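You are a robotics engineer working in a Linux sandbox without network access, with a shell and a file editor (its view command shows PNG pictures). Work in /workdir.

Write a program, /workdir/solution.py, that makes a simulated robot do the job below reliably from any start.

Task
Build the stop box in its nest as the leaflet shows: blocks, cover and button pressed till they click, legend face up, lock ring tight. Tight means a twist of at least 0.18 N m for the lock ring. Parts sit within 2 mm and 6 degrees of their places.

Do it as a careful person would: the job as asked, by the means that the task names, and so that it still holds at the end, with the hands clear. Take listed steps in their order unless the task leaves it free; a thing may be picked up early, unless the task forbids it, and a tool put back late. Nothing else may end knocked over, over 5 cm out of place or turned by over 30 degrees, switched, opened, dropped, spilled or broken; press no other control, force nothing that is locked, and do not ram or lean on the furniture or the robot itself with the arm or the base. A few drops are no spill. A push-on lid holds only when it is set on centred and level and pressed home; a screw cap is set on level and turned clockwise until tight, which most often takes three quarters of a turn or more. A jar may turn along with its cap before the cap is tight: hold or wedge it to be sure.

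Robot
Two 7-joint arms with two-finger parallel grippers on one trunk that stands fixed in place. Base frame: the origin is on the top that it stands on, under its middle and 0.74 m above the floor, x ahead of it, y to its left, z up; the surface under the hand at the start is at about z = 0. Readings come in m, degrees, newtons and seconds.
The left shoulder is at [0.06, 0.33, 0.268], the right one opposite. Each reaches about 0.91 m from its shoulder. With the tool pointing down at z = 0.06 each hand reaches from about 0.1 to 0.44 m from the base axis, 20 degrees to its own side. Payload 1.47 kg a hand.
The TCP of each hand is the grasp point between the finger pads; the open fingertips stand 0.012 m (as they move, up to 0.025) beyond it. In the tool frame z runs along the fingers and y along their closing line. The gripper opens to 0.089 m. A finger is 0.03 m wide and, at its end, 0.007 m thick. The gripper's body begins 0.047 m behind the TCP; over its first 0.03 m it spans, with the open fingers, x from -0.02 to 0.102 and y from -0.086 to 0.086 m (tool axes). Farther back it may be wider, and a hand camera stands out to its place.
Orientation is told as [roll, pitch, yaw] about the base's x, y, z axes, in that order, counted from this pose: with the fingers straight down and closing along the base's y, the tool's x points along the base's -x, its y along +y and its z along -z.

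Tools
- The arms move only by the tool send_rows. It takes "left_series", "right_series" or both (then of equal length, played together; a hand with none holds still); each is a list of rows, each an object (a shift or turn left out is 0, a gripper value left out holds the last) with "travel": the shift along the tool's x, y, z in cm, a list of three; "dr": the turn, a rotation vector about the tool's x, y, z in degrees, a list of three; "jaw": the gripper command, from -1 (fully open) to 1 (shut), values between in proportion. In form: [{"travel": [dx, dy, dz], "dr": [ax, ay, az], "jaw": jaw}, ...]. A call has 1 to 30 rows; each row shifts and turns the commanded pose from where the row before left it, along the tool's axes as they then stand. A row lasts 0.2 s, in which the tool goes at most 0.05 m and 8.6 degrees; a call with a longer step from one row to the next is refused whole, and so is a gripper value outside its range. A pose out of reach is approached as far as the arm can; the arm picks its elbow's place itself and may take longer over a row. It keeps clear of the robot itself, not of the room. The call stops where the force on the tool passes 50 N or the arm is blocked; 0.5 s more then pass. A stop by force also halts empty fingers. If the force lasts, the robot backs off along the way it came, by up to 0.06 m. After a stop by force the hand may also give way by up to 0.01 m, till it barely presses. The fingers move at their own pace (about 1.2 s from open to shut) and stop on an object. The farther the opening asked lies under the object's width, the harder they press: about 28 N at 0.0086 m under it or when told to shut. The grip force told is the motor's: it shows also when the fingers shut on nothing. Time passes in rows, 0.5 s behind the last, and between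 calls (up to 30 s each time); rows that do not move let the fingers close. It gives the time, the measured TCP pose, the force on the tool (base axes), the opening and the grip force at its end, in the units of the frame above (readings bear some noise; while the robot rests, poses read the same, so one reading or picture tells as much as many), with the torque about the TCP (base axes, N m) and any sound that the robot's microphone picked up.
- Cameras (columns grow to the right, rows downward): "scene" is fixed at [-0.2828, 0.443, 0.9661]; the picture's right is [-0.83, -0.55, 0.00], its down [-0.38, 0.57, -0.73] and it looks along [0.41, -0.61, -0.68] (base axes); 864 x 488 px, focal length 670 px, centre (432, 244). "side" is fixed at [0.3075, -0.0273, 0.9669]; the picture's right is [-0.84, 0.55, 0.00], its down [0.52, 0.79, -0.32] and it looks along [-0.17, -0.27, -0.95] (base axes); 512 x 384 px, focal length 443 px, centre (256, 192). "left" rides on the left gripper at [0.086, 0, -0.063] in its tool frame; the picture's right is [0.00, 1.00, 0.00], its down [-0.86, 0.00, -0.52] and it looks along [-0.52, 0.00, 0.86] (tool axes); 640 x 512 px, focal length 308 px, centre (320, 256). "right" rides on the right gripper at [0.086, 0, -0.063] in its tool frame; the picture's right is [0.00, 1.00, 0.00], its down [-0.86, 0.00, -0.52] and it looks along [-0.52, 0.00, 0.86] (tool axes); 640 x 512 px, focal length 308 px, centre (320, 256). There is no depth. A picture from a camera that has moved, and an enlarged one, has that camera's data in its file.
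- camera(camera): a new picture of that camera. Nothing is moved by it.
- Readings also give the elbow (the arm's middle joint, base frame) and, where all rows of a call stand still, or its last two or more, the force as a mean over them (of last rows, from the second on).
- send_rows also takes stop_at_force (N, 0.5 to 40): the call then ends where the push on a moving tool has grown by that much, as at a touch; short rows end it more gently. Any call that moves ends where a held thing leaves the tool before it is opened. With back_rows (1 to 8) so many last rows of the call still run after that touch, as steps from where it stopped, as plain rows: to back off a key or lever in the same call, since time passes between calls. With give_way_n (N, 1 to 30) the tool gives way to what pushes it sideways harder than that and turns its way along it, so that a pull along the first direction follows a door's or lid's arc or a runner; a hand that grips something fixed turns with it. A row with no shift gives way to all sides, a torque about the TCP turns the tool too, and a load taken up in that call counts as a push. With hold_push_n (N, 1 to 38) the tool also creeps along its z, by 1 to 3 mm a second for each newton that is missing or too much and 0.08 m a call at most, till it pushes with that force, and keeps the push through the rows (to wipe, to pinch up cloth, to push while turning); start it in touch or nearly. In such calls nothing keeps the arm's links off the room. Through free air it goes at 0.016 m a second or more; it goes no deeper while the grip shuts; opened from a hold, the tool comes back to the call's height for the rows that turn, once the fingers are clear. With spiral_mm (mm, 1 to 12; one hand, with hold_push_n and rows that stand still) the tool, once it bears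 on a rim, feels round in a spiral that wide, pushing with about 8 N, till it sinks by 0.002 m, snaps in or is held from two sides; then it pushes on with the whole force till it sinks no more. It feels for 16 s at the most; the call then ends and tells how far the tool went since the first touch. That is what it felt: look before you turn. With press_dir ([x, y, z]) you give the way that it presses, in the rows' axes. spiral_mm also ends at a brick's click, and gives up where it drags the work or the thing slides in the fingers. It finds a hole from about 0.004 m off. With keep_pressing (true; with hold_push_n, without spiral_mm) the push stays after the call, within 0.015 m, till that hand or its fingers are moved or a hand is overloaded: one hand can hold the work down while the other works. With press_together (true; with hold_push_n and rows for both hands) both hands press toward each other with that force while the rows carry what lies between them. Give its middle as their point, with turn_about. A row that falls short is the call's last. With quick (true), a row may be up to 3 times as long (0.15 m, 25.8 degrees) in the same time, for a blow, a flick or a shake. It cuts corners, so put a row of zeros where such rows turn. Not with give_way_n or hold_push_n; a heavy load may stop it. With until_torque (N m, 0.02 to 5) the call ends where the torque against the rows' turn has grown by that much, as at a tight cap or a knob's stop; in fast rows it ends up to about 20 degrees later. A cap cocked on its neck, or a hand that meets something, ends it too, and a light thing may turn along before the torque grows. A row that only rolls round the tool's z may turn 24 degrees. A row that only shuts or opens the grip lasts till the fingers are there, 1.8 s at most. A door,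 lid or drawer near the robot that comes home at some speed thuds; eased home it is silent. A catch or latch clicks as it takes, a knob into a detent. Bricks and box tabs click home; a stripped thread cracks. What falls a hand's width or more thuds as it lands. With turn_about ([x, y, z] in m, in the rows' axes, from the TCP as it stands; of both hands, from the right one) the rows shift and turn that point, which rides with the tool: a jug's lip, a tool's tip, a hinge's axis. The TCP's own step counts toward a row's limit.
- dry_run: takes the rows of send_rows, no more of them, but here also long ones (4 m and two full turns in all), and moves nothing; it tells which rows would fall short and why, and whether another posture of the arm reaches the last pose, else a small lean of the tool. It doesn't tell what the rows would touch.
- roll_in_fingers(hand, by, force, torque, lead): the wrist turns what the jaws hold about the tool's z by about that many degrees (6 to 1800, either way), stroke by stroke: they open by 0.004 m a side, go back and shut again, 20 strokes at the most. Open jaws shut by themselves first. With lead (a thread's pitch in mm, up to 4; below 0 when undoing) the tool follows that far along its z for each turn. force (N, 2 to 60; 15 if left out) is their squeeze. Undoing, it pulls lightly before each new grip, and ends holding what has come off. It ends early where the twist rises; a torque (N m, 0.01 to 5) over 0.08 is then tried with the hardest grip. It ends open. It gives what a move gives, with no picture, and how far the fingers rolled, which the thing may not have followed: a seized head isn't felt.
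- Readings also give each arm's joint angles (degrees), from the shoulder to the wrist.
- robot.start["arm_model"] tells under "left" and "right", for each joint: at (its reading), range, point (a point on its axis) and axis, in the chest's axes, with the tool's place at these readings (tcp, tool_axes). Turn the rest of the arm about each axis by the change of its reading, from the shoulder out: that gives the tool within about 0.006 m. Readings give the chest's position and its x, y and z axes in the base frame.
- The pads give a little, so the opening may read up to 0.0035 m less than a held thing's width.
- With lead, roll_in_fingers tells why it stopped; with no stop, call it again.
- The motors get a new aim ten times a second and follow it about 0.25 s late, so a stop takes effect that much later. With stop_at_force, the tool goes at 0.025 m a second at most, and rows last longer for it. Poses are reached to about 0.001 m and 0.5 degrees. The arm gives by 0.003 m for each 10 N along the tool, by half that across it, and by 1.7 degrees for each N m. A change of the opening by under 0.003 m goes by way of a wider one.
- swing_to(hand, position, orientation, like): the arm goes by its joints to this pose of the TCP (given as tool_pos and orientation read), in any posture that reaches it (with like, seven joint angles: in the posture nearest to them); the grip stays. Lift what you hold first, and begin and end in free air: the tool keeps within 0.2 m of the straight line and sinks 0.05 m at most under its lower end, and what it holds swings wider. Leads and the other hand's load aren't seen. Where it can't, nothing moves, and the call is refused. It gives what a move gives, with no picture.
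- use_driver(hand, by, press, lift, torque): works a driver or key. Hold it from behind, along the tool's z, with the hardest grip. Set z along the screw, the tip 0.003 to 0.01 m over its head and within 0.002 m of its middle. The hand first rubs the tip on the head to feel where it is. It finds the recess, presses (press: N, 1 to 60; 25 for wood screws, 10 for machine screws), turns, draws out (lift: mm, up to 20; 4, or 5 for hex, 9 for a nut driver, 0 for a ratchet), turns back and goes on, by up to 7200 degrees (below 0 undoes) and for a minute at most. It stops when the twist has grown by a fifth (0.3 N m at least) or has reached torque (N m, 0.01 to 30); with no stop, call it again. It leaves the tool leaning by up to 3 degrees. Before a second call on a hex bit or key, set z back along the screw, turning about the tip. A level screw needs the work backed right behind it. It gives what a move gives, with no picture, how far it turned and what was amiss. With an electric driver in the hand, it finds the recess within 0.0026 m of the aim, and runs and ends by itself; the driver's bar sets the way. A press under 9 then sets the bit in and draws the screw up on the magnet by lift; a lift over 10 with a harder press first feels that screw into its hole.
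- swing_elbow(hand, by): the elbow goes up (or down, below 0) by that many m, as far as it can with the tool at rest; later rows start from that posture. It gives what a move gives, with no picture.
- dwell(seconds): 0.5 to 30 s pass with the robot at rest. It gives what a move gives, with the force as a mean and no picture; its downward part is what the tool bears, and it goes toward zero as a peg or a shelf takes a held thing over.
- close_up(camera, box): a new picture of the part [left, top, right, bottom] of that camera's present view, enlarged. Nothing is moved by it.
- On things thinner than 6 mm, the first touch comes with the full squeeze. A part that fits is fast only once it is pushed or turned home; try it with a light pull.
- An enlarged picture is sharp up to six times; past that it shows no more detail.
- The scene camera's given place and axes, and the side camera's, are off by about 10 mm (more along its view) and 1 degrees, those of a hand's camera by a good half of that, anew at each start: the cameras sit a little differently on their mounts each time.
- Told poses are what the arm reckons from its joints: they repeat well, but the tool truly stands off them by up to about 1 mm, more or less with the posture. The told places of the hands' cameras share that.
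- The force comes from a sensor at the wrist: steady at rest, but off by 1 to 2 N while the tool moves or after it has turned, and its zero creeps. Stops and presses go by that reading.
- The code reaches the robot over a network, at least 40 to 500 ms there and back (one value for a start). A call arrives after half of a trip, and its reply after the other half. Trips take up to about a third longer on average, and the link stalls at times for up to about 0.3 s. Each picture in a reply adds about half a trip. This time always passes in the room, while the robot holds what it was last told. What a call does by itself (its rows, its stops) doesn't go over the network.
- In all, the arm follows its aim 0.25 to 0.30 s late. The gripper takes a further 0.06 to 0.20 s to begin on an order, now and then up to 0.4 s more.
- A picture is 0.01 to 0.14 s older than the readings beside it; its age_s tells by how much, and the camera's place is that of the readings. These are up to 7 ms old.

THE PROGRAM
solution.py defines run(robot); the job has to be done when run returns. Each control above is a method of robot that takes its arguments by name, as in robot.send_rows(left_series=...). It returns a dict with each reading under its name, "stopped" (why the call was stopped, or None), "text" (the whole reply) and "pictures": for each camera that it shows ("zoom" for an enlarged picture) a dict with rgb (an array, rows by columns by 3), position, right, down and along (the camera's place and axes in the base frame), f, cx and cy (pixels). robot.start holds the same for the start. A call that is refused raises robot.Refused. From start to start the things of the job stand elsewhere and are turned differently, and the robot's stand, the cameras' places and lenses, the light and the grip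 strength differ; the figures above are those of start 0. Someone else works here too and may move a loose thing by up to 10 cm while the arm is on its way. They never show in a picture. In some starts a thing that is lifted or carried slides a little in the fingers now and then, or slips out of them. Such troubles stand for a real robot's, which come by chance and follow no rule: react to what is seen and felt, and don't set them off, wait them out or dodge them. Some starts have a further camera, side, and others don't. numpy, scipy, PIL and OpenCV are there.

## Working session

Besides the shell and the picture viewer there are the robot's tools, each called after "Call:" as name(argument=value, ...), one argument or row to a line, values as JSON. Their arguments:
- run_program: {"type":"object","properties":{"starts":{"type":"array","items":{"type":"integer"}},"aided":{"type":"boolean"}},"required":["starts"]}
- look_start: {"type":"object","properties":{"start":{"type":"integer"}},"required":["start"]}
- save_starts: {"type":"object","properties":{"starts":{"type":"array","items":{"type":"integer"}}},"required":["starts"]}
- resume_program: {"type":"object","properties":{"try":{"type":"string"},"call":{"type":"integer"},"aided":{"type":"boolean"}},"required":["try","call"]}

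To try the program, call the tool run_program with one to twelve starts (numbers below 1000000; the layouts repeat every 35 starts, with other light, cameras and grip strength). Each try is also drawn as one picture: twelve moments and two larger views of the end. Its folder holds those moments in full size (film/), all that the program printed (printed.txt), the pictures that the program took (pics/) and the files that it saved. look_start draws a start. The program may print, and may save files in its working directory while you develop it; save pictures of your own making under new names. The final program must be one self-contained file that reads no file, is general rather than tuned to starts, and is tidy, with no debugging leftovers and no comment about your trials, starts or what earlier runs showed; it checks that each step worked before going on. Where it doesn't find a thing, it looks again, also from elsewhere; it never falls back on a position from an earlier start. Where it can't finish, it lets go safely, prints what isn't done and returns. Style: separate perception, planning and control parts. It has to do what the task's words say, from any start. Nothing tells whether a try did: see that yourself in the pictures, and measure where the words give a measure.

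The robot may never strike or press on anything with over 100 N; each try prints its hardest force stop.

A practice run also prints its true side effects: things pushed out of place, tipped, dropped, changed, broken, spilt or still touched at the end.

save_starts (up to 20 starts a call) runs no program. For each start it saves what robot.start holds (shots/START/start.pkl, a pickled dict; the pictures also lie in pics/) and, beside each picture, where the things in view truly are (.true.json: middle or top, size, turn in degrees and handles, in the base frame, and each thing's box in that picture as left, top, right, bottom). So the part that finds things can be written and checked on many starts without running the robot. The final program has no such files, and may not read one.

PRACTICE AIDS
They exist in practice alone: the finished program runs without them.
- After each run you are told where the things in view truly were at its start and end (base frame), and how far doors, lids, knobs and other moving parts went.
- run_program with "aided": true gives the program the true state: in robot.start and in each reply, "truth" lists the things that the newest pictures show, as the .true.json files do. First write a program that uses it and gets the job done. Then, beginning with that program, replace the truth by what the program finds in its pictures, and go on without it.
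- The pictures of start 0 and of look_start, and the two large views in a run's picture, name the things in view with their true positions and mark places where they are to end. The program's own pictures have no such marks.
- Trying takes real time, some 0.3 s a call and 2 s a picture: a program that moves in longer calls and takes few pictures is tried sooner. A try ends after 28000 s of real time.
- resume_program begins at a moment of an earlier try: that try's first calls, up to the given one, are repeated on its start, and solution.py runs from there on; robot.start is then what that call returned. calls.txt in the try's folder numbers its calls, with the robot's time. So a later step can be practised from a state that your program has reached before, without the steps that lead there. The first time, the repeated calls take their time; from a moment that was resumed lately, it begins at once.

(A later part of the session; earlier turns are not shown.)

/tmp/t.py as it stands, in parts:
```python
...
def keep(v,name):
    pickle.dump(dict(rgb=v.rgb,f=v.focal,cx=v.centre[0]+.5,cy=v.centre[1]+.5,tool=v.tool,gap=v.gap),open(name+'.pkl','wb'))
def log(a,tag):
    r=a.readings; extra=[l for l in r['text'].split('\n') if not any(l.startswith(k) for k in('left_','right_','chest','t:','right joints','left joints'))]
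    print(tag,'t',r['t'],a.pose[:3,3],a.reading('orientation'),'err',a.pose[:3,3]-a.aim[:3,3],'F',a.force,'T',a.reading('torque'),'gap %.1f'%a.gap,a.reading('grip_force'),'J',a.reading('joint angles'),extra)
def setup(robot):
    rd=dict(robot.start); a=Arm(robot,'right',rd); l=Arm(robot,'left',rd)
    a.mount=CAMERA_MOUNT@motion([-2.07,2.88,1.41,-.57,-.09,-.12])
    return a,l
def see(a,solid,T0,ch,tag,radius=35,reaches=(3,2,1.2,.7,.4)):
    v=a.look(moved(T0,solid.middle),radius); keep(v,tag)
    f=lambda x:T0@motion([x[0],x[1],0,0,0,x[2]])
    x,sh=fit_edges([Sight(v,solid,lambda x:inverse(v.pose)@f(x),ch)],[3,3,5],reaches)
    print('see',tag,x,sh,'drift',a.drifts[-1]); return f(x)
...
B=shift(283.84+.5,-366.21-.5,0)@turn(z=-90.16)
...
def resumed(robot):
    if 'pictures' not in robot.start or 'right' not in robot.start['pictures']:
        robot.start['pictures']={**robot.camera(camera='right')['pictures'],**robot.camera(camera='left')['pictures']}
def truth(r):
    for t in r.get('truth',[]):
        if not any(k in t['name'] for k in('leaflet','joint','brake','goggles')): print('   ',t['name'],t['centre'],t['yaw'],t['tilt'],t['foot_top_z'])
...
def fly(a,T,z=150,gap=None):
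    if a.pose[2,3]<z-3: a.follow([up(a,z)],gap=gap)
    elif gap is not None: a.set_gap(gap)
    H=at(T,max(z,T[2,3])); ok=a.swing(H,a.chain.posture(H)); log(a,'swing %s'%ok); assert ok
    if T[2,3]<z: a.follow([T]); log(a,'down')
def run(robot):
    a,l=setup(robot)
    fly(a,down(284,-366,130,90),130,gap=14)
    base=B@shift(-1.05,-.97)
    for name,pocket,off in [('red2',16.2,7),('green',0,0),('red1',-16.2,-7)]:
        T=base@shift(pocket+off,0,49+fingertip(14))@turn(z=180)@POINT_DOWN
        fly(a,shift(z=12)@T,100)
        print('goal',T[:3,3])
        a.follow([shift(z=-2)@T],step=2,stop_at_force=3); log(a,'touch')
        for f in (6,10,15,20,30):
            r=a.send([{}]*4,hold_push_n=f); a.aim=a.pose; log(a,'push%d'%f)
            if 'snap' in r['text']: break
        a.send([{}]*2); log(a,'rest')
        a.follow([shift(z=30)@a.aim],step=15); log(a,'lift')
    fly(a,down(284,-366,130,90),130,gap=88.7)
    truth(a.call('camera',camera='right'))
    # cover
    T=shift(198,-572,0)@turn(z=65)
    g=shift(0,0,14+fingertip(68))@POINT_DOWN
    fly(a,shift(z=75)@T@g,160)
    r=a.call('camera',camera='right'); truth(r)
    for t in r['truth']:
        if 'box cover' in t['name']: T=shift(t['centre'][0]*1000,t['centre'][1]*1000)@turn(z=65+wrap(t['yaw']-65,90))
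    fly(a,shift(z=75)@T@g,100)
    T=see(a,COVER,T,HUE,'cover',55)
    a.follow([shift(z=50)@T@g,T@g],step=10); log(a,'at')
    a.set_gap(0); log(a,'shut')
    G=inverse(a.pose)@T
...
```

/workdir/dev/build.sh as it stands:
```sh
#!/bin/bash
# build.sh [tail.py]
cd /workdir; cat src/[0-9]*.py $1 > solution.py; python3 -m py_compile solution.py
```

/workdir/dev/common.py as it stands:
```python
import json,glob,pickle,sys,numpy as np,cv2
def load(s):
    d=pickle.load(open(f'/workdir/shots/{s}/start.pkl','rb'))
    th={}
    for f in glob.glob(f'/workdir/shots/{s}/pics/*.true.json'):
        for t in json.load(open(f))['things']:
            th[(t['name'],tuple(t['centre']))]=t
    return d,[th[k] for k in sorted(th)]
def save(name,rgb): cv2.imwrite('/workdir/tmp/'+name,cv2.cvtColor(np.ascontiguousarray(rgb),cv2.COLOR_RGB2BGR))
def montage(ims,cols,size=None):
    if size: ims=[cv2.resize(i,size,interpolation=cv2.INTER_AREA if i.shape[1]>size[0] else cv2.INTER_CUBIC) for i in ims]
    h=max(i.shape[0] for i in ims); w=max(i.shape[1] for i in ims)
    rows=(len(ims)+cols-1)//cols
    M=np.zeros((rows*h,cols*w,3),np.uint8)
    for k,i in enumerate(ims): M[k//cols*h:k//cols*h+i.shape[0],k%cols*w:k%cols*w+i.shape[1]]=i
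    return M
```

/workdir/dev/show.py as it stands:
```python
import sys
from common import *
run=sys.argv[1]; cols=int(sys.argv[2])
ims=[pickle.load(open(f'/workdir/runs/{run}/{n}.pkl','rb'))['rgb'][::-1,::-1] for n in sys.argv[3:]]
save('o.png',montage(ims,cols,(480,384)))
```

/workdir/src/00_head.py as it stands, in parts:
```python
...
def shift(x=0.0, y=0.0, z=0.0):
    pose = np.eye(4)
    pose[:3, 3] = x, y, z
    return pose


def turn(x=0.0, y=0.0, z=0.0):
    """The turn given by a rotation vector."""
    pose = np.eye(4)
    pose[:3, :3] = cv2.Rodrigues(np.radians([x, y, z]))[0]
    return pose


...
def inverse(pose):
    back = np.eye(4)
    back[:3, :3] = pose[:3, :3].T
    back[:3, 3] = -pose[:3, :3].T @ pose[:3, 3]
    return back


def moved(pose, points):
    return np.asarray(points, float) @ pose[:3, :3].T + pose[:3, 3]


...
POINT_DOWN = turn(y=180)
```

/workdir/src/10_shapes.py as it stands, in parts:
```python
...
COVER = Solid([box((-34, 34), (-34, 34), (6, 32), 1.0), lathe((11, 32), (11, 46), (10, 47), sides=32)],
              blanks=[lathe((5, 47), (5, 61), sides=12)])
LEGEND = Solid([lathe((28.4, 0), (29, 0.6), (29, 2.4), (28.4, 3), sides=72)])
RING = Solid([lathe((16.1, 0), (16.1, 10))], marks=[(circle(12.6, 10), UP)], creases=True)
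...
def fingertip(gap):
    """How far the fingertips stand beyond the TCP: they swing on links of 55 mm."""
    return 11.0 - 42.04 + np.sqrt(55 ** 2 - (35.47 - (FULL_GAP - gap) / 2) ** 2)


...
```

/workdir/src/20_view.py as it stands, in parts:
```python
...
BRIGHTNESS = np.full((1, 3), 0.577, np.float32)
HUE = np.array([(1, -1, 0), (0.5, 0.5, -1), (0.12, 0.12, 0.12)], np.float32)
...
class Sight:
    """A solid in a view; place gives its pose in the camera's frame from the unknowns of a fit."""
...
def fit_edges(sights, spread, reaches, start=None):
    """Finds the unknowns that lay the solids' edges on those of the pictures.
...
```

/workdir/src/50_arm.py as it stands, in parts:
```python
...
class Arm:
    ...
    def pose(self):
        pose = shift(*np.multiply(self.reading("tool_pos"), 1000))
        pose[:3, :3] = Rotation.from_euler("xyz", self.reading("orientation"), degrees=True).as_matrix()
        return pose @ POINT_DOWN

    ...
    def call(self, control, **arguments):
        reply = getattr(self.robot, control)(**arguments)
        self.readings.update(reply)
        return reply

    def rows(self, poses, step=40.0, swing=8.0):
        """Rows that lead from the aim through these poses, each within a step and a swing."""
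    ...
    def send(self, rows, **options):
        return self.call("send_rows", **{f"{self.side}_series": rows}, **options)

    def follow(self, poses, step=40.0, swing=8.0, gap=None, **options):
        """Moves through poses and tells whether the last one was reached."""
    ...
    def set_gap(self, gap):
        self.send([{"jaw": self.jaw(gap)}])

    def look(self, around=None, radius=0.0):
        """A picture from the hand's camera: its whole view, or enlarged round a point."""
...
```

```bash
cd /workdir; cat runs/009_start0/printed.txt | cut -c1-300
```

```text
swing True t 100.1 [ 283.7 -366.   129.6] [0.0, 0.0, 90.1] err [-0.3  0.  -0.4] F [ 0.2  0.2 -0.3] T [-0.04, 0.04, 0.0] gap 14.4 0.0 J [-10.2, -46.2, 1.3, 171.1, 1.1, 55.1, 80.0] []
swing True t 101.0 [ 283.5 -389.2  100.3] [0.0, -0.1, 90.2] err [ 0.19 -0.34  0.3 ] F [ 0.4 -0.4 -0.2] T [0.04, 0.06, 0.0] gap 14.4 0.0 J [-15.2, -39.5, 0.3, 173.2, 0.4, 46.4, 74.7] []
down t 102.0 [ 283.2 -388.8   84.9] [0.1, -0.1, 89.8] err [-0.11  0.06 -0.03] F [ 0.1  0.2 -0.3] T [-0.02, 0.02, -0.01] gap 14.4 0.0 J [-15.2, -36.3, 0.6, 174.4, 0.6, 41.9, 75.0] []
goal [ 283.31 -388.86   72.93]
touch t 104.0 [ 284.  -389.3   75.8] [0.1, -0.1, 89.7] err [0. 0. 0.] F [-0.5  0.   1. ] T [0.04, 0.0, 0.0] gap 14.4 0.1 J [-15.3, -33.7, 0.7, 174.9, 0.6, 38.9, 75.0] ['heard: snap', "stopped in row 7 (right hand): the force on the tool changed by as much as was asked; the commanded pose now lies on
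push6 t 105.4 [ 284.2 -389.2   75.7] [-0.1, -0.1, 89.7] err [0. 0. 0.] F [0.3 0.1 4.3] T [0.01, 0.0, -0.01] gap 14.4 0.0 J [-15.3, -33.8, 0.7, 175.0, 0.7, 38.7, 75.0] []
push10 t 106.8 [ 284.4 -389.3   75.6] [0.0, -0.1, 89.7] err [0. 0. 0.] F [-2.3  0.5  9.9] T [0.08, 0.1, -0.01] gap 14.4 0.0 J [-15.3, -33.6, 0.6, 174.9, 0.7, 38.7, 74.9] []
push15 t 108.2 [ 284.5 -389.1   75.6] [0.1, -0.2, 89.7] err [0. 0. 0.] F [-4.1  1.  15. ] T [0.12, 0.22, -0.01] gap 14.8 1.1 J [-15.3, -33.4, 0.6, 174.8, 0.8, 38.7, 74.9] []
push20 t 109.6 [ 284.7 -389.3   75.5] [0.2, -0.4, 89.7] err [0. 0. 0.] F [-6.3  1.2 18.9] T [0.2, 0.27, -0.01] gap 15.1 2.8 J [-15.3, -33.1, 0.4, 174.6, 0.8, 38.8, 74.7] []
push30 t 111.0 [ 285.4 -389.4   75.1] [0.4, -0.4, 89.6] err [0. 0. 0.] F [-10.5  -0.4  29.6] T [0.22, 0.44, -0.02] gap 16.0 5.3 J [-15.3, -32.7, 0.5, 174.3, 0.9, 38.9, 74.8] []
rest t 111.9 [ 285.4 -389.4   75.1] [0.4, -0.4, 89.6] err [0. 0. 0.] F [-10.6  -0.2  29.6] T [0.2, 0.43, -0.05] gap 16.0 4.8 J [-15.3, -32.7, 0.5, 174.3, 0.9, 38.9, 74.8] []
lift t 112.9 [ 283.8 -389.1   76.8] [0.2, 0.0, 89.6] err [0. 0. 0.] F [ 0.1 -0.1  0.1] T [0.02, 0.02, 0.0] gap 14.0 0.1 J [-15.5, -34.1, 1.0, 174.8, 0.8, 39.5, 75.2] ['stopped in row 2 (right hand): the held thing left the tool; the commanded pose is now the measured one']
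swing True t 114.6 [ 282.6 -365.6  100.1] [-0.1, 0.1, 90.0] err [-0.77  0.06  0.1 ] F [-0.2  0.  -0.1] T [0.0, -0.03, 0.01] gap 14.0 0.1 J [-9.0, -41.6, 0.0, 174.3, -0.1, 47.2, 81.1] []
down t 115.3 [ 283.2 -365.8   84.5] [-0.1, -0.1, 90.0] err [-0.17 -0.14 -0.43] F [ 0.3 -0.1 -0.1] T [0.02, 0.03, 0.0] gap 14.0 0.1 J [-9.1, -37.9, -0.1, 175.4, 0.0, 42.4, 80.7] []
goal [ 283.37 -365.66   72.93]
touch t 117.2 [ 283.4 -365.8   76.4] [-0.2, -0.1, 90.0] err [0. 0. 0.] F [0.1 0.1 0.2] T [-0.02, 0.02, 0.0] gap 14.0 0.1 J [-9.1, -35.9, 0.0, 176.0, 0.1, 39.8, 80.7] ['heard: snap', "stopped in row 7 (right hand): the force on the tool changed by as much as was asked; the commanded pose now lies on 
push6 t 118.6 [ 284.2 -365.9   75.8] [-0.3, 0.0, 90.0] err [0. 0. 0.] F [-0.3 -0.1  4.3] T [-0.02, 0.04, -0.01] gap 14.0 0.2 J [-9.2, -35.7, 0.1, 176.1, 0.1, 39.4, 80.8] []
push10 t 120.0 [ 284.6 -365.9   75.7] [-0.1, 0.0, 90.0] err [0. 0. 0.] F [-3.   0.7 10.4] T [-0.07, 0.15, -0.04] gap 14.8 1.9 J [-9.2, -35.4, 0.1, 175.9, 0.1, 39.3, 80.9] []
push15 t 121.4 [ 284.7 -365.9   75.6] [0.0, 0.1, 89.8] err [0. 0. 0.] F [-5.4  1.  15.7] T [0.01, 0.22, -0.04] gap 14.8 1.4 J [-9.2, -35.2, 0.2, 175.8, 0.1, 39.4, 81.1] []
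push20 t 122.8 [ 284.9 -365.9   75.5] [0.1, 0.1, 89.8] err [0. 0. 0.] F [-7.2  1.1 18.5] T [0.02, 0.25, -0.05] gap 15.1 2.4 J [-9.2, -35.0, 0.3, 175.7, 0.2, 39.4, 81.1] []
push30 t 124.1 [ 285.3 -365.9   75.3] [0.2, 0.0, 89.8] err [0. 0. 0.] F [-10.3   4.5  29.6] T [0.04, 0.53, -0.06] gap 16.0 4.3 J [-9.2, -34.6, 0.3, 175.4, 0.2, 39.4, 81.0] []
rest t 125.1 [ 285.3 -366.    75.3] [0.2, 0.0, 89.8] err [ 0.  -0.1  0. ] F [-10.2   4.2  29.5] T [0.04, 0.53, -0.06] gap 16.0 4.9 J [-9.3, -34.6, 0.3, 175.5, 0.2, 39.4, 81.0] []
lift t 126.1 [ 283.8 -366.    77.3] [0.4, 0.0, 89.7] err [0. 0. 0.] F [-0.1  0.1 -0.1] T [-0.01, 0.0, 0.0] gap 14.0 0.1 J [-9.4, -35.5, 0.4, 175.5, 0.3, 40.4, 81.0] ['stopped in row 2 (right hand): the held thing left the tool; the commanded pose is now the measured one']
swing True t 127.7 [ 283.7 -342.5  100.6] [0.0, -0.1, 89.8] err [ 0.26 -0.04  0.6 ] F [ 0.1  0.1 -0.3] T [-0.02, 0.02, 0.01] gap 14.0 0.0 J [-4.2, -42.1, 1.1, 174.4, 1.2, 47.6, 86.1] []
down t 128.5 [ 283.1 -342.1   85.2] [0.0, 0.0, 89.7] err [-0.34  0.36  0.27] F [0.3 0.  0.4] T [-0.01, 0.04, 0.0] gap 14.0 0.1 J [-4.2, -39.0, 1.4, 175.8, 1.4, 43.2, 86.2] []
goal [ 283.44 -342.46   72.93]
touch t 130.4 [ 283.6 -342.1   75.9] [0.0, 0.0, 89.7] err [0. 0. 0.] F [-0.2 -0.2  0.4] T [0.03, -0.03, -0.01] gap 14.0 0.0 J [-4.2, -36.4, 1.5, 176.4, 1.4, 40.0, 86.2] ["stopped in row 6 (right hand): the force on the tool changed by as much as was asked; the commanded pose now lies on the row's li
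push6 t 131.8 [ 283.8 -342.3   75.9] [-0.1, 0.0, 89.8] err [0. 0. 0.] F [-1.6  2.   5.2] T [-0.01, 0.02, 0.01] gap 14.4 0.5 J [-4.2, -36.4, 1.5, 176.4, 1.4, 39.9, 86.1] []
push10 t 133.2 [ 283.9 -342.3   75.8] [0.0, 0.0, 89.8] err [0. 0. 0.] F [-2.9  2.5  8.4] T [0.02, 0.1, 0.02] gap 14.4 1.0 J [-4.3, -36.3, 1.6, 176.3, 1.4, 39.9, 86.1] []
push15 t 134.5 [ 284.2 -342.3   75.6] [0.1, 0.0, 89.8] err [0. 0. 0.] F [-5.2  3.1 13.8] T [0.01, 0.21, 0.01] gap 14.8 1.8 J [-4.3, -36.0, 1.6, 176.2, 1.4, 39.9, 86.1] []
push20 t 135.9 [ 284.5 -342.2   75.5] [0.2, 0.1, 89.7] err [0. 0. 0.] F [-7.8  3.8 19.5] T [-0.07, 0.32, 0.0] gap 15.7 3.6 J [-4.3, -35.7, 1.7, 176.0, 1.4, 39.9, 86.2] []
push30 t 137.3 [ 284.8 -342.    75.2] [0.4, 0.3, 89.7] err [0. 0. 0.] F [-11.7   1.2  30.1] T [-0.2, 0.57, 0.01] gap 16.4 5.6 J [-4.3, -35.3, 2.1, 175.8, 1.3, 39.9, 86.6] []
rest t 138.3 [ 284.8 -342.    75.2] [0.4, 0.3, 89.7] err [0. 0. 0.] F [-11.7   1.3  30.1] T [-0.2, 0.56, 0.02] gap 16.4 5.5 J [-4.3, -35.3, 2.1, 175.8, 1.3, 39.9, 86.6] []
lift t 139.3 [ 283.5 -342.7   77.4] [0.3, 0.2, 89.7] err [0. 0. 0.] F [ 0.2 -0.1 -0.5] T [0.02, 0.05, 0.01] gap 14.0 0.1 J [-4.6, -36.5, 1.9, 176.0, 1.5, 40.8, 86.1] ['stopped in row 2 (right hand): the held thing left the tool; the commanded pose is now the measured one']
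swing True t 141.7 [ 284.2 -365.6  130.1] [0.0, -0.2, 89.7] err [0.2 0.4 0.1] F [-0.3 -0.1 -0.3] T [0.02, -0.05, -0.01] gap 88.7 0.1 J [-9.6, -46.0, 0.5, 170.9, 0.7, 55.1, 80.6] []
    cable gland [0.284, -0.41, 0.025] -90.0 2 [0.014, 0.036]
    legend plate [0.308, -0.06, 0.018] -90.0 0 [0.016, 0.019]
    lock ring [0.346, -0.152, 0.005] 32.0 0 [0.0, 0.01]
    mushroom button [0.166, -0.233, 0.014] 140.0 0 [0.0, 0.028]
    red contact block [0.283, -0.381, 0.032] 90.0 0 [0.01, 0.054]
    green contact block [0.283, -0.365, 0.032] 91.0 0 [0.01, 0.054]
    red contact block [0.283, -0.349, 0.032] -89.0 0 [0.01, 0.054]
    stop box base [0.283, -0.365, 0.021] -90.0 0 [0.006, 0.036]
swing True t 144.4 [ 198.  -572.5  160.4] [0.0, -0.3, 65.0] err [ 0.  -0.5  0.4] F [-0.2 -0.2 -0.2] T [0.04, -0.02, 0.0] gap 88.7 0.1 J [-60.8, -34.2, 0.3, 159.1, 0.5, 55.3, 54.2] []
down t 145.4 [ 197.9 -572.9  107.2] [0.1, -0.2, 65.1] err [-0.1  -0.9   0.31] F [-0.4 -0.3  0.2] T [0.05, -0.06, 0.01] gap 88.7 0.0 J [-60.6, -26.8, 0.2, 164.0, 0.3, 43.0, 54.3] []
    cable gland [0.284, -0.41, 0.025] -90.0 2 [0.014, 0.036]
    legend plate [0.308, -0.06, 0.018] -90.0 0 [0.016, 0.019]
    stop box cover [0.198, -0.572, 0.031] 65.0 0 [0.0, 0.061]
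    lock ring [0.346, -0.152, 0.005] 32.0 0 [0.0, 0.01]
    mushroom button [0.166, -0.233, 0.014] 140.0 0 [0.0, 0.028]
    red contact block [0.283, -0.381, 0.032] 90.0 0 [0.01, 0.054]
    green contact block [0.283, -0.365, 0.032] 91.0 0 [0.01, 0.054]
    red contact block [0.283, -0.349, 0.032] -89.0 0 [0.01, 0.054]
    stop box base [0.283, -0.365, 0.021] -90.0 0 [0.006, 0.036]
swing True t 146.3 [ 198.1 -571.8  107.2] [0.1, -0.2, 65.1] err [0.1  0.2  0.31] F [-0.2 -0.5 -0.1] T [0.08, -0.03, 0.01] gap 88.4 0.0 J [-60.5, -27.1, 0.3, 164.3, 0.3, 42.9, 54.4] []
Traceback (most recent call last):
  File "solution.py", line 591, in run
    T=see(a,COVER,T,HUE,'cover',55)
  File "solution.py", line 535, in see
    v=a.look(moved(T0,solid.middle),radius); keep(v,tag)
  File "solution.py", line 503, in look
    picture = self.call("close_up", camera=self.side, box=self.frame(around, radius))["pictures"]["zoom"]
                                                          ~~~~~~~~~~^^^^^^^^^^^^^^^^
  File "solution.py", line 514, in frame
    told = self.robot.start["pictures"][self.side]
           ~~~~~~~~~~~~~~~~~~~~~~~~~~~~^^^^^^^^^^^
KeyError: 'right'
```

```bash
cd /workdir/dev; tail -8 ../runs/009_start0/calls.txt; python3 - <<'E'
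s=open('e2.py').read()
head,body=s.split('def run(robot):')
open('exp_common.py','a').write(head)
i=body.index("    T=shift(198,-572,0)"); j=body.index("    fly(a,shift(z=75)@T@g,160)"); k=body.index("    T=see(a,COVER")
open('e2.py','w').write('def run(robot):\n    resumed(robot); a,l=setup(robot)\n'+body[i:j]+body[k:])
E
cat exp_common.py e2.py > /tmp/t.py; ./build.sh /tmp/t.py
```

```text
104 140.8 s send_rows
105 141.7 s swing_to
106 141.8 s camera
107 142.6 s send_rows
108 144.4 s swing_to
109 145.4 s send_rows
110 145.5 s camera
111 146.3 s swing_to
```

Call:
resume_program(
  try="009_start0",
  call=111,
  aided=true,
)

```text
start 0: the program ran to its end; ended at 167 s after 15 calls; force stops 0; side effects: sb cover is still touched; picture: runs/010_start0/film.png
truly, at the start (base frame, m): cable gland middle [0.176, -0.045, 0.01], turned -157.0 degrees; legend plate middle [0.308, -0.06, 0.018], turned -90.0 degrees; stop box cover middle [0.198, -0.572, 0.031], turned 65.0 degrees; lock ring middle [0.346, -0.152, 0.005], turned 32.0 degrees; mushroom button middle [0.166, -0.233, 0.014], turned 140.0 degrees; red contact block middle [0.219, -0.1, 0.022], turned 74.0 degrees; green contact block middle [0.384, -0.247, 0.022], turned 71.0 degrees; red contact block middle [0.422, -0.38, 0.022], turned -62.0 degrees; leaflet middle [0.571, -0.2, 0.133], turned -89.0 degrees; stop box base middle [0.283, -0.365, 0.021], turned -90.0 degrees; worn brake disc middle [0.233, 0.09, 0.008], turned -80.0 degrees; leaflet middle [0.572, 0.295, 0.133], turned -90.0 degrees
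truly, at the end (base frame, m): cable gland middle [0.284, -0.41, 0.025], turned -90.0 degrees; legend plate middle [0.308, -0.06, 0.018], turned -90.0 degrees; stop box cover middle [0.3, -0.25, 0.249], turned 90.0 degrees; lock ring middle [0.346, -0.152, 0.005], turned 32.0 degrees; mushroom button middle [0.166, -0.233, 0.014], turned 140.0 degrees; red contact block middle [0.283, -0.381, 0.032], turned 90.0 degrees; green contact block middle [0.283, -0.365, 0.032], turned 91.0 degrees; red contact block middle [0.283, -0.349, 0.032], turned -89.0 degrees; stop box base middle [0.283, -0.365, 0.021], turned -90.0 degrees; joint cover middle [0.273, 0.225, 0.083], turned -90.0 degrees; leaflet middle [0.572, 0.295, 0.133], turned -90.0 degrees; leaflet middle [0.571, -0.2, 0.133], turned -89.0 degrees; worn brake disc middle [0.233, 0.09, 0.008], turned -80.0 degrees
see cover [0.31 0.06 0.49] [np.float64(0.7909407665505227)] drift [-0.62  0.75 -0.29]
at t 148.8 [ 198.2 -572.3   31.8] [0.0, 0.1, 65.3] err [ 0.12 -0.61 -0.09] F [-0.3 -0.4  0. ] T [0.07, -0.04, 0.0] gap 88.7 0.0 J [-60.4, -10.1, 0.1, 167.6, -0.1, 22.4, 54.5] []
shut t 150.7 [ 198.2 -572.3   32. ] [-0.1, 0.1, 65.3] err [ 0.12 -0.61  0.11] F [-0.1 -0.7  0.4] T [0.11, 0.0, 0.0] gap 68.0 26.8 J [-60.4, -10.1, 0.1, 167.7, -0.1, 22.3, 54.5] []
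lift t 152.5 [ 197.8 -572.2  112.1] [0.0, 0.2, 65.3] err [-0.28 -0.51  0.21] F [-0.1 -0.2 -0.6] T [0.04, -0.02, 0.0] gap 68.0 27.4 J [-60.1, -28.1, -0.2, 164.1, -0.3, 43.9, 54.6] []
inhand cover_held [-0.38 -0.18 -0.94  0.02  0.45  0.18] [np.float64(0.7658730158730159)]
[[-1.    0.   -0.01 -0.67]
 [ 0.    1.   -0.    0.23]
 [ 0.01 -0.   -1.   31.06]
 [ 0.    0.    0.    1.  ]]
swing True t 156.4 [ 300.1 -249.9  249.9] [0.0, -0.1, 90.2] err [ 0.1  0.1 -0.1] F [ 0.   0.2 -0.7] T [-0.02, 0.0, 0.0] gap 68.0 27.3 J [19.3, -45.9, -0.8, 150.7, -0.5, 75.2, 108.7] []
tilt t 159.0 [ 299.6 -150.4  279.9] [1.6, -80.0, 88.1] err [-0.4 -0.4 -0.1] F [0.1 0.  0. ] T [-0.05, 0.01, 0.04] gap 68.0 27.9 J [40.9, -56.1, -51.7, 168.5, 48.1, 57.8, 65.4] []
left t 161.4 [250.1  59.7 330.2] [-70.2, 0.1, 0.1] err [ 0.1 -0.3  0.2] F [ 1.1 -0.6 -0.2] T [0.0, 0.07, -0.18] gap 88.7 0.0 J [65.9, -73.8, -33.1, 173.0, 35.0, 28.5, -164.6] []
back t 166.5 [ 300.1 -250.5  250. ] [-0.2, 0.0, 90.0] err [ 0.1 -0.5  0. ] F [ 0.3  0.  -1.2] T [0.0, 0.04, 0.0] gap 68.0 27.5 J [19.1, -46.1, -0.6, 150.9, -0.5, 75.1, 108.8] []
```

```bash
cd /workdir; cat runs/010_start0/printed.txt | cut -c1-300;  cat runs/010_start0/calls.txt | tail -18; cd dev; python3 show.py 010_start0 2 cover cover_held under_full under
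```

```text
see cover [0.31 0.06 0.49] [np.float64(0.7909407665505227)] drift [-0.62  0.75 -0.29]
at t 148.8 [ 198.2 -572.3   31.8] [0.0, 0.1, 65.3] err [ 0.12 -0.61 -0.09] F [-0.3 -0.4  0. ] T [0.07, -0.04, 0.0] gap 88.7 0.0 J [-60.4, -10.1, 0.1, 167.6, -0.1, 22.4, 54.5] []
shut t 150.7 [ 198.2 -572.3   32. ] [-0.1, 0.1, 65.3] err [ 0.12 -0.61  0.11] F [-0.1 -0.7  0.4] T [0.11, 0.0, 0.0] gap 68.0 26.8 J [-60.4, -10.1, 0.1, 167.7, -0.1, 22.3, 54.5] []
lift t 152.5 [ 197.8 -572.2  112.1] [0.0, 0.2, 65.3] err [-0.28 -0.51  0.21] F [-0.1 -0.2 -0.6] T [0.04, -0.02, 0.0] gap 68.0 27.4 J [-60.1, -28.1, -0.2, 164.1, -0.3, 43.9, 54.6] []
inhand cover_held [-0.38 -0.18 -0.94  0.02  0.45  0.18] [np.float64(0.7658730158730159)]
[[-1.    0.   -0.01 -0.67]
 [ 0.    1.   -0.    0.23]
 [ 0.01 -0.   -1.   31.06]
 [ 0.    0.    0.    1.  ]]
swing True t 156.4 [ 300.1 -249.9  249.9] [0.0, -0.1, 90.2] err [ 0.1  0.1 -0.1] F [ 0.   0.2 -0.7] T [-0.02, 0.0, 0.0] gap 68.0 27.3 J [19.3, -45.9, -0.8, 150.7, -0.5, 75.2, 108.7] []
tilt t 159.0 [ 299.6 -150.4  279.9] [1.6, -80.0, 88.1] err [-0.4 -0.4 -0.1] F [0.1 0.  0. ] T [-0.05, 0.01, 0.04] gap 68.0 27.9 J [40.9, -56.1, -51.7, 168.5, 48.1, 57.8, 65.4] []
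left t 161.4 [250.1  59.7 330.2] [-70.2, 0.1, 0.1] err [ 0.1 -0.3  0.2] F [ 1.1 -0.6 -0.2] T [0.0, 0.07, -0.18] gap 88.7 0.0 J [65.9, -73.8, -33.1, 173.0, 35.0, 28.5, -164.6] []
back t 166.5 [ 300.1 -250.5  250. ] [-0.2, 0.0, 90.0] err [ 0.1 -0.5  0. ] F [ 0.3  0.  -1.2] T [0.0, 0.04, 0.0] gap 68.0 27.5 J [19.1, -46.1, -0.6, 150.9, -0.5, 75.1, 108.8] []
109 145.4 s send_rows
110 145.5 s camera
111 146.3 s swing_to
112 146.3 s camera
113 146.4 s camera
114 146.5 s close_up
115 148.8 s send_rows
116 150.7 s send_rows
117 152.5 s send_rows
118 152.6 s close_up
119 154.1 s send_rows
120 156.4 s swing_to
121 159.0 s send_rows
122 161.4 s send_rows
123 161.4 s camera
124 161.5 s close_up
125 163.9 s send_rows
126 166.5 s send_rows
```

View /workdir/tmp/o.png

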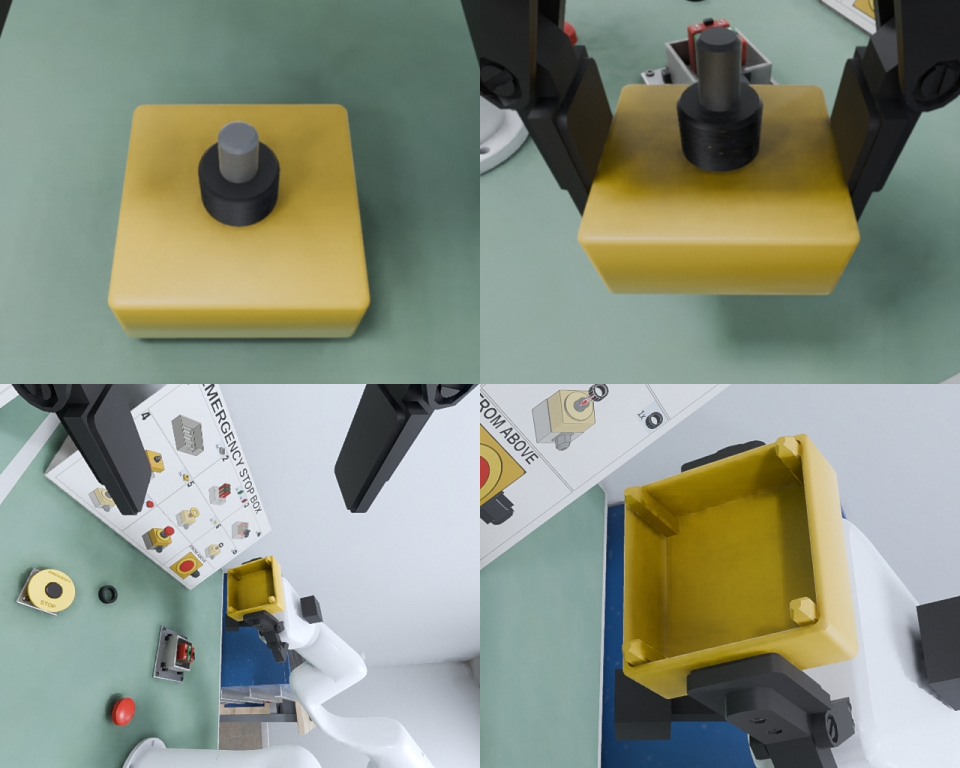

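```bash
cd /workdir/dev; cat > e4.py <<'E'
def settle(a,T):
    for i in range(3):
        e=T[:3,3]-a.pose[:3,3]
        if np.linalg.norm(e[:2])<.3: break
        aim=a.aim; a.send(a.rows([shift(e[0],e[1],0)@a.aim])); a.aim=aim; log(a,'settle')
def pick(a,solid,T,g,ch,name,gap,radius,hover=60):
    fly(a,shift(z=hover)@T@g,150,gap=gap)
    r=a.call('camera',camera='right')
    for t in r['truth']:
        if name in t['name'] and np.hypot(t['centre'][0]*1000-T[0,3],t['centre'][1]*1000-T[1,3])>3:
            T=T.copy(); T[:2,3]=np.array(t['centre'][:2])*1000; print('moved',T[:3,3]); fly(a,shift(z=hover)@T@g,100)
    T=see(a,solid,T,ch,name,radius)
    a.follow([shift(z=20)@T@g,T@g],step=10); log(a,'at')
    a.set_gap(0); log(a,'shut')
    G=inverse(a.pose)@T
    a.follow([shift(z=50)@a.aim],step=15); log(a,'lift')
    v=a.look(moved(a.pose@G,solid.middle),radius); keep(v,name+'_held')
    f=lambda x:shift(*x)@G
    x,sh=fit_edges([Sight(v,solid,lambda x:inverse(a.mount)@f(x),ch)],[2,.5,1],[2,1.2,.7,.4]); print('inhand',x,sh)
    return f(x)
def run(robot):
    resumed(robot); a,l=setup(robot)
    base=B@shift(-1.05,-.97)
    G=shift(-.4,0.1,31.8)@POINT_DOWN
    goal=base@shift(0,0,30)@turn(z=180); T=goal@inverse(G); print('goal',T[:3,3])
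    fly(a,shift(z=40)@T,150); keep(a.look(moved(goal,(0,0,20)),70),'cover_above')
    a.follow([shift(z=12)@T],step=10); log(a,'above'); settle(a,shift(z=12)@T)
    a.follow([shift(z=-2)@T],step=2,stop_at_force=4); log(a,'touch')
    for f in (6,10,15,20,30):
        r=a.send([{}]*4,hold_push_n=f); a.aim=a.pose; log(a,'push%d'%f)
        if 'snap' in r['text']: break
    r=a.send([{}]*4,hold_push_n=3); a.aim=a.pose; log(a,'ease')
    a.set_gap(88); log(a,'open')
    a.follow([shift(z=70)@a.aim],step=15); log(a,'lift')
    truth(a.call('camera',camera='right'))
    C=see(a,COVER,goal,HUE,'cover_on',55)
    # legend
    T=shift(308,-60,16)@turn(z=90)
    G=pick(a,LEGEND,T,shift(0,0,-2+1+fingertip(58))@POINT_DOWN,HUE,'legend',80,42)
    goal=C@shift(0,0,32); T=goal@inverse(G); print('goal',T[:3,3])
    fly(a,shift(z=40)@T,150); keep(a.look(moved(goal,(0,0,25)),50),'legend_above')
    a.follow([shift(z=20)@T],step=10); log(a,'above'); settle(a,shift(z=20)@T); keep(a.look(moved(goal,(0,0,15)),40),'legend_above2')
    a.follow([shift(z=-2)@T],step=2,stop_at_force=3); log(a,'touch')
    a.set_gap(70); log(a,'open')
    a.follow([shift(z=70)@a.aim],step=15); log(a,'lift')
    truth(a.call('camera',camera='right')); keep(a.look(moved(goal,(0,0,5)),45),'legend_on')
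    # ring
    T=shift(346,-152,0)@turn(z=120)
    G=pick(a,RING,T,shift(0,0,2.5+1+fingertip(32))@POINT_DOWN,BRIGHTNESS,'ring',55,25)
    goal=C@shift(0,0,35); T=goal@inverse(G); print('goal',T[:3,3])
    fly(a,shift(z=35)@T,150); keep(a.look(moved(goal,(0,0,25)),35),'ring_above')
    a.follow([shift(z=16)@T],step=10); log(a,'above'); settle(a,shift(z=16)@T); keep(a.look(moved(goal,(0,0,15)),35),'ring_above2')
    a.follow([shift(z=-2)@T],step=2,stop_at_force=3); log(a,'touch')
    keep(a.look(moved(goal,(0,0,12)),35),'ring_touch'); truth(a.call('camera',camera='right'))
    a.send([{}]*4,hold_push_n=4); a.aim=a.pose; log(a,'push')
E
cat exp_common.py e4.py > /tmp/t.py; ./build.sh /tmp/t.py
```

```text
(no output)
```

Call:
resume_program(
  try="010_start0",
  call=126,
  aided=true,
)

```text
start 0: the program ran to its end; ended at 218 s after 53 calls; force stops 0; side effects: sb ring is still touched; picture: runs/011_start0/film.png
truly, at the start (base frame, m): cable gland middle [0.176, -0.045, 0.01], turned -157.0 degrees; legend plate middle [0.308, -0.06, 0.018], turned -90.0 degrees; stop box cover middle [0.198, -0.572, 0.031], turned 65.0 degrees; lock ring middle [0.346, -0.152, 0.005], turned 32.0 degrees; mushroom button middle [0.166, -0.233, 0.014], turned 140.0 degrees; red contact block middle [0.219, -0.1, 0.022], turned 74.0 degrees; green contact block middle [0.384, -0.247, 0.022], turned 71.0 degrees; red contact block middle [0.422, -0.38, 0.022], turned -62.0 degrees; leaflet middle [0.571, -0.2, 0.133], turned -89.0 degrees; stop box base middle [0.283, -0.365, 0.021], turned -90.0 degrees; worn brake disc middle [0.233, 0.09, 0.008], turned -80.0 degrees; leaflet middle [0.572, 0.295, 0.133], turned -90.0 degrees
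truly, at the end (base frame, m): cable gland middle [0.284, -0.41, 0.025], turned -90.0 degrees; legend plate middle [0.284, -0.366, 0.064], turned -90.0 degrees; stop box cover middle [0.284, -0.366, 0.06], turned 90.0 degrees; lock ring middle [0.284, -0.366, 0.079], turned 0.0 degrees; mushroom button middle [0.166, -0.233, 0.014], turned 140.0 degrees; red contact block middle [0.283, -0.382, 0.032], turned 90.0 degrees; green contact block middle [0.283, -0.366, 0.032], turned 91.0 degrees; red contact block middle [0.283, -0.35, 0.032], turned -89.0 degrees; stop box base middle [0.283, -0.365, 0.021], turned -90.0 degrees; joint cover middle [0.273, 0.225, 0.083], turned -90.0 degrees; leaflet middle [0.572, 0.295, 0.133], turned -90.0 degrees; leaflet middle [0.571, -0.2, 0.133], turned -89.0 degrees; worn brake disc middle [0.233, 0.09, 0.008], turned -80.0 degrees
 2.05] [np.float64(0.9631578947368421)] drift [-0.36  0.53 -0.18]
at t 206.7 [ 346.7 -151.2   27.3] [0.2, -0.2, 121.7] err [ 0.15 -0.02  0.3 ] F [-0.1  0.5  0.2] T [-0.07, -0.01, 0.0] gap 55.6 0.1 J [30.4, 1.1, 1.5, 156.0, 0.3, 23.0, 89.9] []
shut t 208.1 [ 346.6 -151.2   27.2] [0.1, -0.2, 122.2] err [ 0.05 -0.02  0.2 ] F [-0.4  0.5  0.3] T [-0.08, -0.06, 0.0] gap 32.8 27.8 J [30.4, 1.1, 1.5, 156.1, 0.3, 22.9, 89.4] []
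lift t 209.5 [ 347.3 -150.9   77.2] [0.1, -0.1, 122.1] err [0.75 0.28 0.2 ] F [-0.1  0.2  0. ] T [-0.03, -0.01, 0.0] gap 32.8 28.5 J [30.1, -8.6, 1.8, 154.8, 0.7, 33.9, 89.2] []
inhand [-0.69  0.11  0.25] [np.float64(0.8865979381443299)]
goal [ 283.71 -366.78   92.45]
swing True t 212.2 [ 283.3 -367.1  149.7] [0.3, 0.0, 89.9] err [-0.41 -0.32 -0.3 ] F [-0.6 -0.4  0.2] T [0.07, -0.08, -0.01] gap 32.8 27.8 J [-9.7, -48.2, 0.3, 168.4, 0.2, 60.0, 80.5] []
down t 213.0 [ 283.6 -366.4  127.7] [0.3, 0.0, 90.0] err [-0.11  0.38  0.25] F [-0.1 -0.4  0.2] T [0.06, -0.01, -0.01] gap 32.8 27.8 J [-9.6, -45.5, 0.4, 171.0, 0.4, 54.8, 80.4] []
above t 214.1 [ 283.5 -366.3  108.9] [0.3, 0.0, 90.1] err [-0.21  0.48  0.45] F [-0.2 -0.3 -0.1] T [0.03, -0.03, 0.0] gap 32.8 27.7 J [-9.7, -42.5, 0.6, 173.0, 0.5, 49.8, 80.3] []
settle t 214.9 [ 283.9 -367.   108.9] [0.3, -0.1, 90.1] err [ 0.19 -0.22  0.45] F [-0.1 -0.2  0. ] T [0.03, -0.02, 0.0] gap 32.8 27.5 J [-9.8, -42.3, 0.4, 172.9, 0.4, 49.7, 80.2] []
touch t 216.6 [ 283.4 -367.   101.4] [0.2, 0.0, 90.1] err [0. 0. 0.] F [-0.2  0.6  0.2] T [-0.02, -0.06, 0.0] gap 32.8 27.9 J [-9.8, -41.1, 0.6, 173.7, 0.5, 47.6, 80.3] ["stopped in row 5 (right hand): the force on the tool changed by as much as was asked; the commanded pose now lies on the row's line, as far along as the tool got"]
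    cable gland [0.283, -0.41, 0.025] -90.0 3 [0.014, 0.036]
    legend plate [0.284, -0.366, 0.064] -90.0 1 [0.062, 0.066]
    stop box cover [0.283, -0.366, 0.06] 90.0 1 [0.029, 0.091]
    lock ring [0.283, -0.366, 0.079] 0.0 1 [0.074, 0.085]
    mushroom button [0.166, -0.233, 0.014] 140.0 0 [0.0, 0.028]
    red contact block [0.283, -0.382, 0.032] 90.0 1 [0.01, 0.054]
    green contact block [0.283, -0.366, 0.033] 91.0 1 [0.01, 0.055]
    red contact block [0.283, -0.35, 0.033] -89.0 1 [0.011, 0.055]
    stop box base [0.283, -0.365, 0.021] -90.0 1 [0.006, 0.037]
push t 218.1 [ 283.9 -366.7  101.1] [0.3, -0.2, 90.1] err [0. 0. 0.] F [-3.3  3.1  3.8] T [0.07, 0.0, 0.0] gap 32.8 28.1 J [-9.8, -40.7, 0.5, 173.5, 0.6, 47.6, 80.2] []
```

```bash
cd /workdir; cat runs/011_start0/printed.txt | sed 's/J \[[^]]*\]//' | cut -c1-250;  cat runs/011_start0/calls.txt | tail -3; cd dev; python3 show.py 011_start0 3 cover_above cover_on legend_held legend_above2 legend_on ring_held ring_above ring_above2 ring_touch
```

```text
goal [ 283.47 -366.06   61.8 ]
swing True t 168.1 [ 283.4 -365.9  150. ] [-0.1, 0.0, 90.0] err [-0.07  0.16  0.  ] F [ 0.1  0.1 -0.6] T [-0.02, 0.04, 0.0] gap 68.0 27.9  []
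down t 169.1 [ 282.3 -366.4  101.5] [-0.1, -0.1, 90.0] err [-1.17 -0.34 -0.3 ] F [ 0.5  0.2 -0.6] T [-0.03, 0.08, 0.01] gap 68.0 27.7  []
above t 170.3 [ 283.3 -366.2   74. ] [-0.2, -0.1, 90.1] err [-0.17 -0.14  0.2 ] F [-0.1 -0.1 -0.7] T [0.01, -0.03, 0.0] gap 68.0 27.6  []
touch t 172.5 [ 283.5 -366.    62.1] [-0.1, 0.0, 90.1] err [0. 0. 0.] F [0.1 0.2 0.9] T [-0.01, 0.0, 0.0] gap 68.0 27.8  ["stopped in row 7 (right hand): the force on the tool changed by as much as was asked; the commanded pose now lies on the row's 
push6 t 173.9 [ 283.7 -365.7   60.9] [-0.1, 0.1, 90.1] err [0. 0. 0.] F [-2.8  1.2  5.8] T [-0.05, -0.04, -0.02] gap 68.0 27.6  ['heard: snap']
ease t 175.3 [ 283.7 -365.7   60.9] [-0.1, 0.1, 90.1] err [0. 0. 0.] F [-1.6  0.5  3.6] T [-0.05, -0.02, 0.0] gap 68.0 27.6  []
open t 176.9 [ 283.7 -365.8   61. ] [-0.2, 0.0, 90.1] err [ 0.  -0.1  0.1] F [0.2 0.1 0. ] T [0.0, 0.04, 0.01] gap 88.0 0.0  []
lift t 178.5 [ 283.7 -365.9  129.9] [-0.2, 0.1, 90.0] err [ 0.  -0.2 -1. ] F [ 0.4 -0.1  0.1] T [0.01, 0.06, 0.0] gap 88.0 0.0  []
    cable gland [0.284, -0.41, 0.025] -90.0 2 [0.014, 0.036]
    legend plate [0.308, -0.06, 0.018] -90.0 0 [0.016, 0.019]
    stop box cover [0.283, -0.365, 0.06] 90.0 0 [0.029, 0.09]
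    lock ring [0.346, -0.152, 0.005] 32.0 0 [0.0, 0.01]
    mushroom button [0.166, -0.233, 0.014] 140.0 0 [0.0, 0.028]
    red contact block [0.283, -0.381, 0.032] 90.0 0 [0.01, 0.054]
    green contact block [0.283, -0.365, 0.032] 91.0 0 [0.01, 0.054]
    red contact block [0.283, -0.349, 0.032] -89.0 0 [0.01, 0.054]
    stop box base [0.283, -0.365, 0.021] -90.0 0 [0.006, 0.036]
see cover_on [-0.38 -0.2   0.02] [np.float64(0.8501742160278746)] drift [-0.41  0.58 -0.16]
swing True t 182.7 [308.2 -60.7 149.6] [-0.1, 0.0, 89.9] err [ 0.2 -0.7 -0.4] F [ 0.2  0.1 -0.4] T [-0.02, 0.03, 0.01] gap 79.9 0.1  []
down t 184.5 [308.  -60.2  95.6] [-0.1, 0.0, 90.0] err [ 0.   -0.2   0.45] F [ 0.1 -0.2  0.1] T [0.03, 0.03, 0.01] gap 79.9 0.0  []
see legend [ 0.13 -0.77 -0.04] [np.float64(0.9931506849315068)] drift [-0.4   0.71  0.14]
at t 186.7 [308.7 -60.1  35.2] [-0.1, 0.1, 89.9] err [-0.07 -0.23  0.05] F [0.2 0.1 0.2] T [-0.01, 0.03, 0.01] gap 79.9 0.0  []
shut t 188.8 [309.1 -59.7  35.5] [-0.1, 0.0, 90.0] err [0.33 0.17 0.35] F [0.3 0.1 0.4] T [0.01, 0.04, 0.01] gap 57.6 27.2  []
lift t 190.2 [309.  -60.7  85.4] [-0.1, 0.0, 89.9] err [ 0.23 -0.83  0.25] F [0.1 0.1 0. ] T [-0.01, 0.02, 0.0] gap 57.6 27.6  []
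inhand [-0.29 -0.38 -0.57] [np.float64(0.9285714285714286)]
goal [ 283.52 -366.17   80.93]
swing True t 193.2 [ 283.  -366.5  149.8] [0.0, 0.1, 89.9] err [-0.52 -0.33 -0.2 ] F [ 0.   0.3 -0.2] T [-0.05, 0.01, 0.01] gap 57.6 27.2  []
down t 194.0 [ 282.7 -366.2  121.4] [-0.1, 0.0, 89.9] err [-0.82 -0.03  0.47] F [-0.1 -0.1 -0.3] T [0.02, 0.01, 0.0] gap 57.6 26.8  []
above t 195.1 [ 283.6 -365.9  100.9] [0.0, -0.1, 89.9] err [ 0.08  0.27 -0.03] F [ 0.2  0.2 -0.2] T [-0.01, 0.03, 0.01] gap 57.6 27.1  []
touch t 197.8 [ 284.  -366.2   84.2] [-0.1, 0.0, 89.9] err [0. 0. 0.] F [0.1 0.3 1. ] T [-0.02, 0.0, 0.0] gap 57.6 27.5  ["stopped in row 10 (right hand): the force on the tool changed by as much as was asked; the commanded pose now lies on the row's
open t 199.0 [ 283.9 -366.2   84.2] [-0.1, 0.0, 89.9] err [-0.1  0.   0. ] F [-0.1 -0.1 -0.2] T [0.02, -0.02, 0.0] gap 70.4 0.0  []
lift t 200.6 [ 283.7 -366.3  154.3] [-0.1, 0.0, 89.9] err [-0.3 -0.1  0.1] F [-0.4 -0.1  0. ] T [0.02, -0.06, -0.01] gap 70.4 0.0  []
    cable gland [0.284, -0.41, 0.025] -90.0 2 [0.014, 0.036]
    legend plate [0.283, -0.365, 0.064] -90.0 0 [0.062, 0.065]
    stop box cover [0.283, -0.365, 0.06] 90.0 0 [0.029, 0.09]
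    lock ring [0.346, -0.152, 0.005] 32.0 0 [0.0, 0.01]
    mushroom button [0.166, -0.233, 0.014] 140.0 0 [0.0, 0.028]
    red contact block [0.283, -0.381, 0.032] 90.0 0 [0.01, 0.054]
    green contact block [0.283, -0.365, 0.032] 91.0 0 [0.01, 0.054]
    red contact block [0.283, -0.349, 0.032] -89.0 0 [0.01, 0.054]
    stop box base [0.283, -0.365, 0.021] -90.0 0 [0.006, 0.036]
swing True t 203.5 [ 345.6 -151.4  150. ] [0.1, 0.1, 120.1] err [-0.4  0.6  0. ] F [ 0.2 -0.1 -0.1] T [0.01, 0.02, 0.0] gap 55.6 0.1  []
down t 204.5 [ 346.3 -151.8   86.9] [0.1, -0.1, 120.1] err [ 0.3  0.2 -0.1] F [ 0.   0.2 -0.2] T [-0.04, 0.01, 0.0] gap 55.6 0.1  []
see ring [ 0.44 -0.89  2.05] [np.float64(0.9631578947368421)] drift [-0.36  0.53 -0.18]
at t 206.7 [ 346.7 -151.2   27.3] [0.2, -0.2, 121.7] err [ 0.15 -0.02  0.3 ] F [-0.1  0.5  0.2] T [-0.07, -0.01, 0.0] gap 55.6 0.1  []
shut t 208.1 [ 346.6 -151.2   27.2] [0.1, -0.2, 122.2] err [ 0.05 -0.02  0.2 ] F [-0.4  0.5  0.3] T [-0.08, -0.06, 0.0] gap 32.8 27.8  []
lift t 209.5 [ 347.3 -150.9   77.2] [0.1, -0.1, 122.1] err [0.75 0.28 0.2 ] F [-0.1  0.2  0. ] T [-0.03, -0.01, 0.0] gap 32.8 28.5  []
inhand [-0.69  0.11  0.25] [np.float64(0.8865979381443299)]
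goal [ 283.71 -366.78   92.45]
swing True t 212.2 [ 283.3 -367.1  149.7] [0.3, 0.0, 89.9] err [-0.41 -0.32 -0.3 ] F [-0.6 -0.4  0.2] T [0.07, -0.08, -0.01] gap 32.8 27.8  []
down t 213.0 [ 283.6 -366.4  127.7] [0.3, 0.0, 90.0] err [-0.11  0.38  0.25] F [-0.1 -0.4  0.2] T [0.06, -0.01, -0.01] gap 32.8 27.8  []
above t 214.1 [ 283.5 -366.3  108.9] [0.3, 0.0, 90.1] err [-0.21  0.48  0.45] F [-0.2 -0.3 -0.1] T [0.03, -0.03, 0.0] gap 32.8 27.7  []
settle t 214.9 [ 283.9 -367.   108.9] [0.3, -0.1, 90.1] err [ 0.19 -0.22  0.45] F [-0.1 -0.2  0. ] T [0.03, -0.02, 0.0] gap 32.8 27.5  []
touch t 216.6 [ 283.4 -367.   101.4] [0.2, 0.0, 90.1] err [0. 0. 0.] F [-0.2  0.6  0.2] T [-0.02, -0.06, 0.0] gap 32.8 27.9  ["stopped in row 5 (right hand): the force on the tool changed by as much as was asked; the commanded pose now lies on the ro
    cable gland [0.283, -0.41, 0.025] -90.0 3 [0.014, 0.036]
    legend plate [0.284, -0.366, 0.064] -90.0 1 [0.062, 0.066]
    stop box cover [0.283, -0.366, 0.06] 90.0 1 [0.029, 0.091]
    lock ring [0.283, -0.366, 0.079] 0.0 1 [0.074, 0.085]
    mushroom button [0.166, -0.233, 0.014] 140.0 0 [0.0, 0.028]
    red contact block [0.283, -0.382, 0.032] 90.0 1 [0.01, 0.054]
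    green contact block [0.283, -0.366, 0.033] 91.0 1 [0.01, 0.055]
    red contact block [0.283, -0.35, 0.033] -89.0 1 [0.011, 0.055]
    stop box base [0.283, -0.365, 0.021] -90.0 1 [0.006, 0.037]
push t 218.1 [ 283.9 -366.7  101.1] [0.3, -0.2, 90.1] err [0. 0. 0.] F [-3.3  3.1  3.8] T [0.07, 0.0, 0.0] gap 32.8 28.1  []
177 216.6 s close_up
178 216.7 s camera
179 218.1 s send_rows
```

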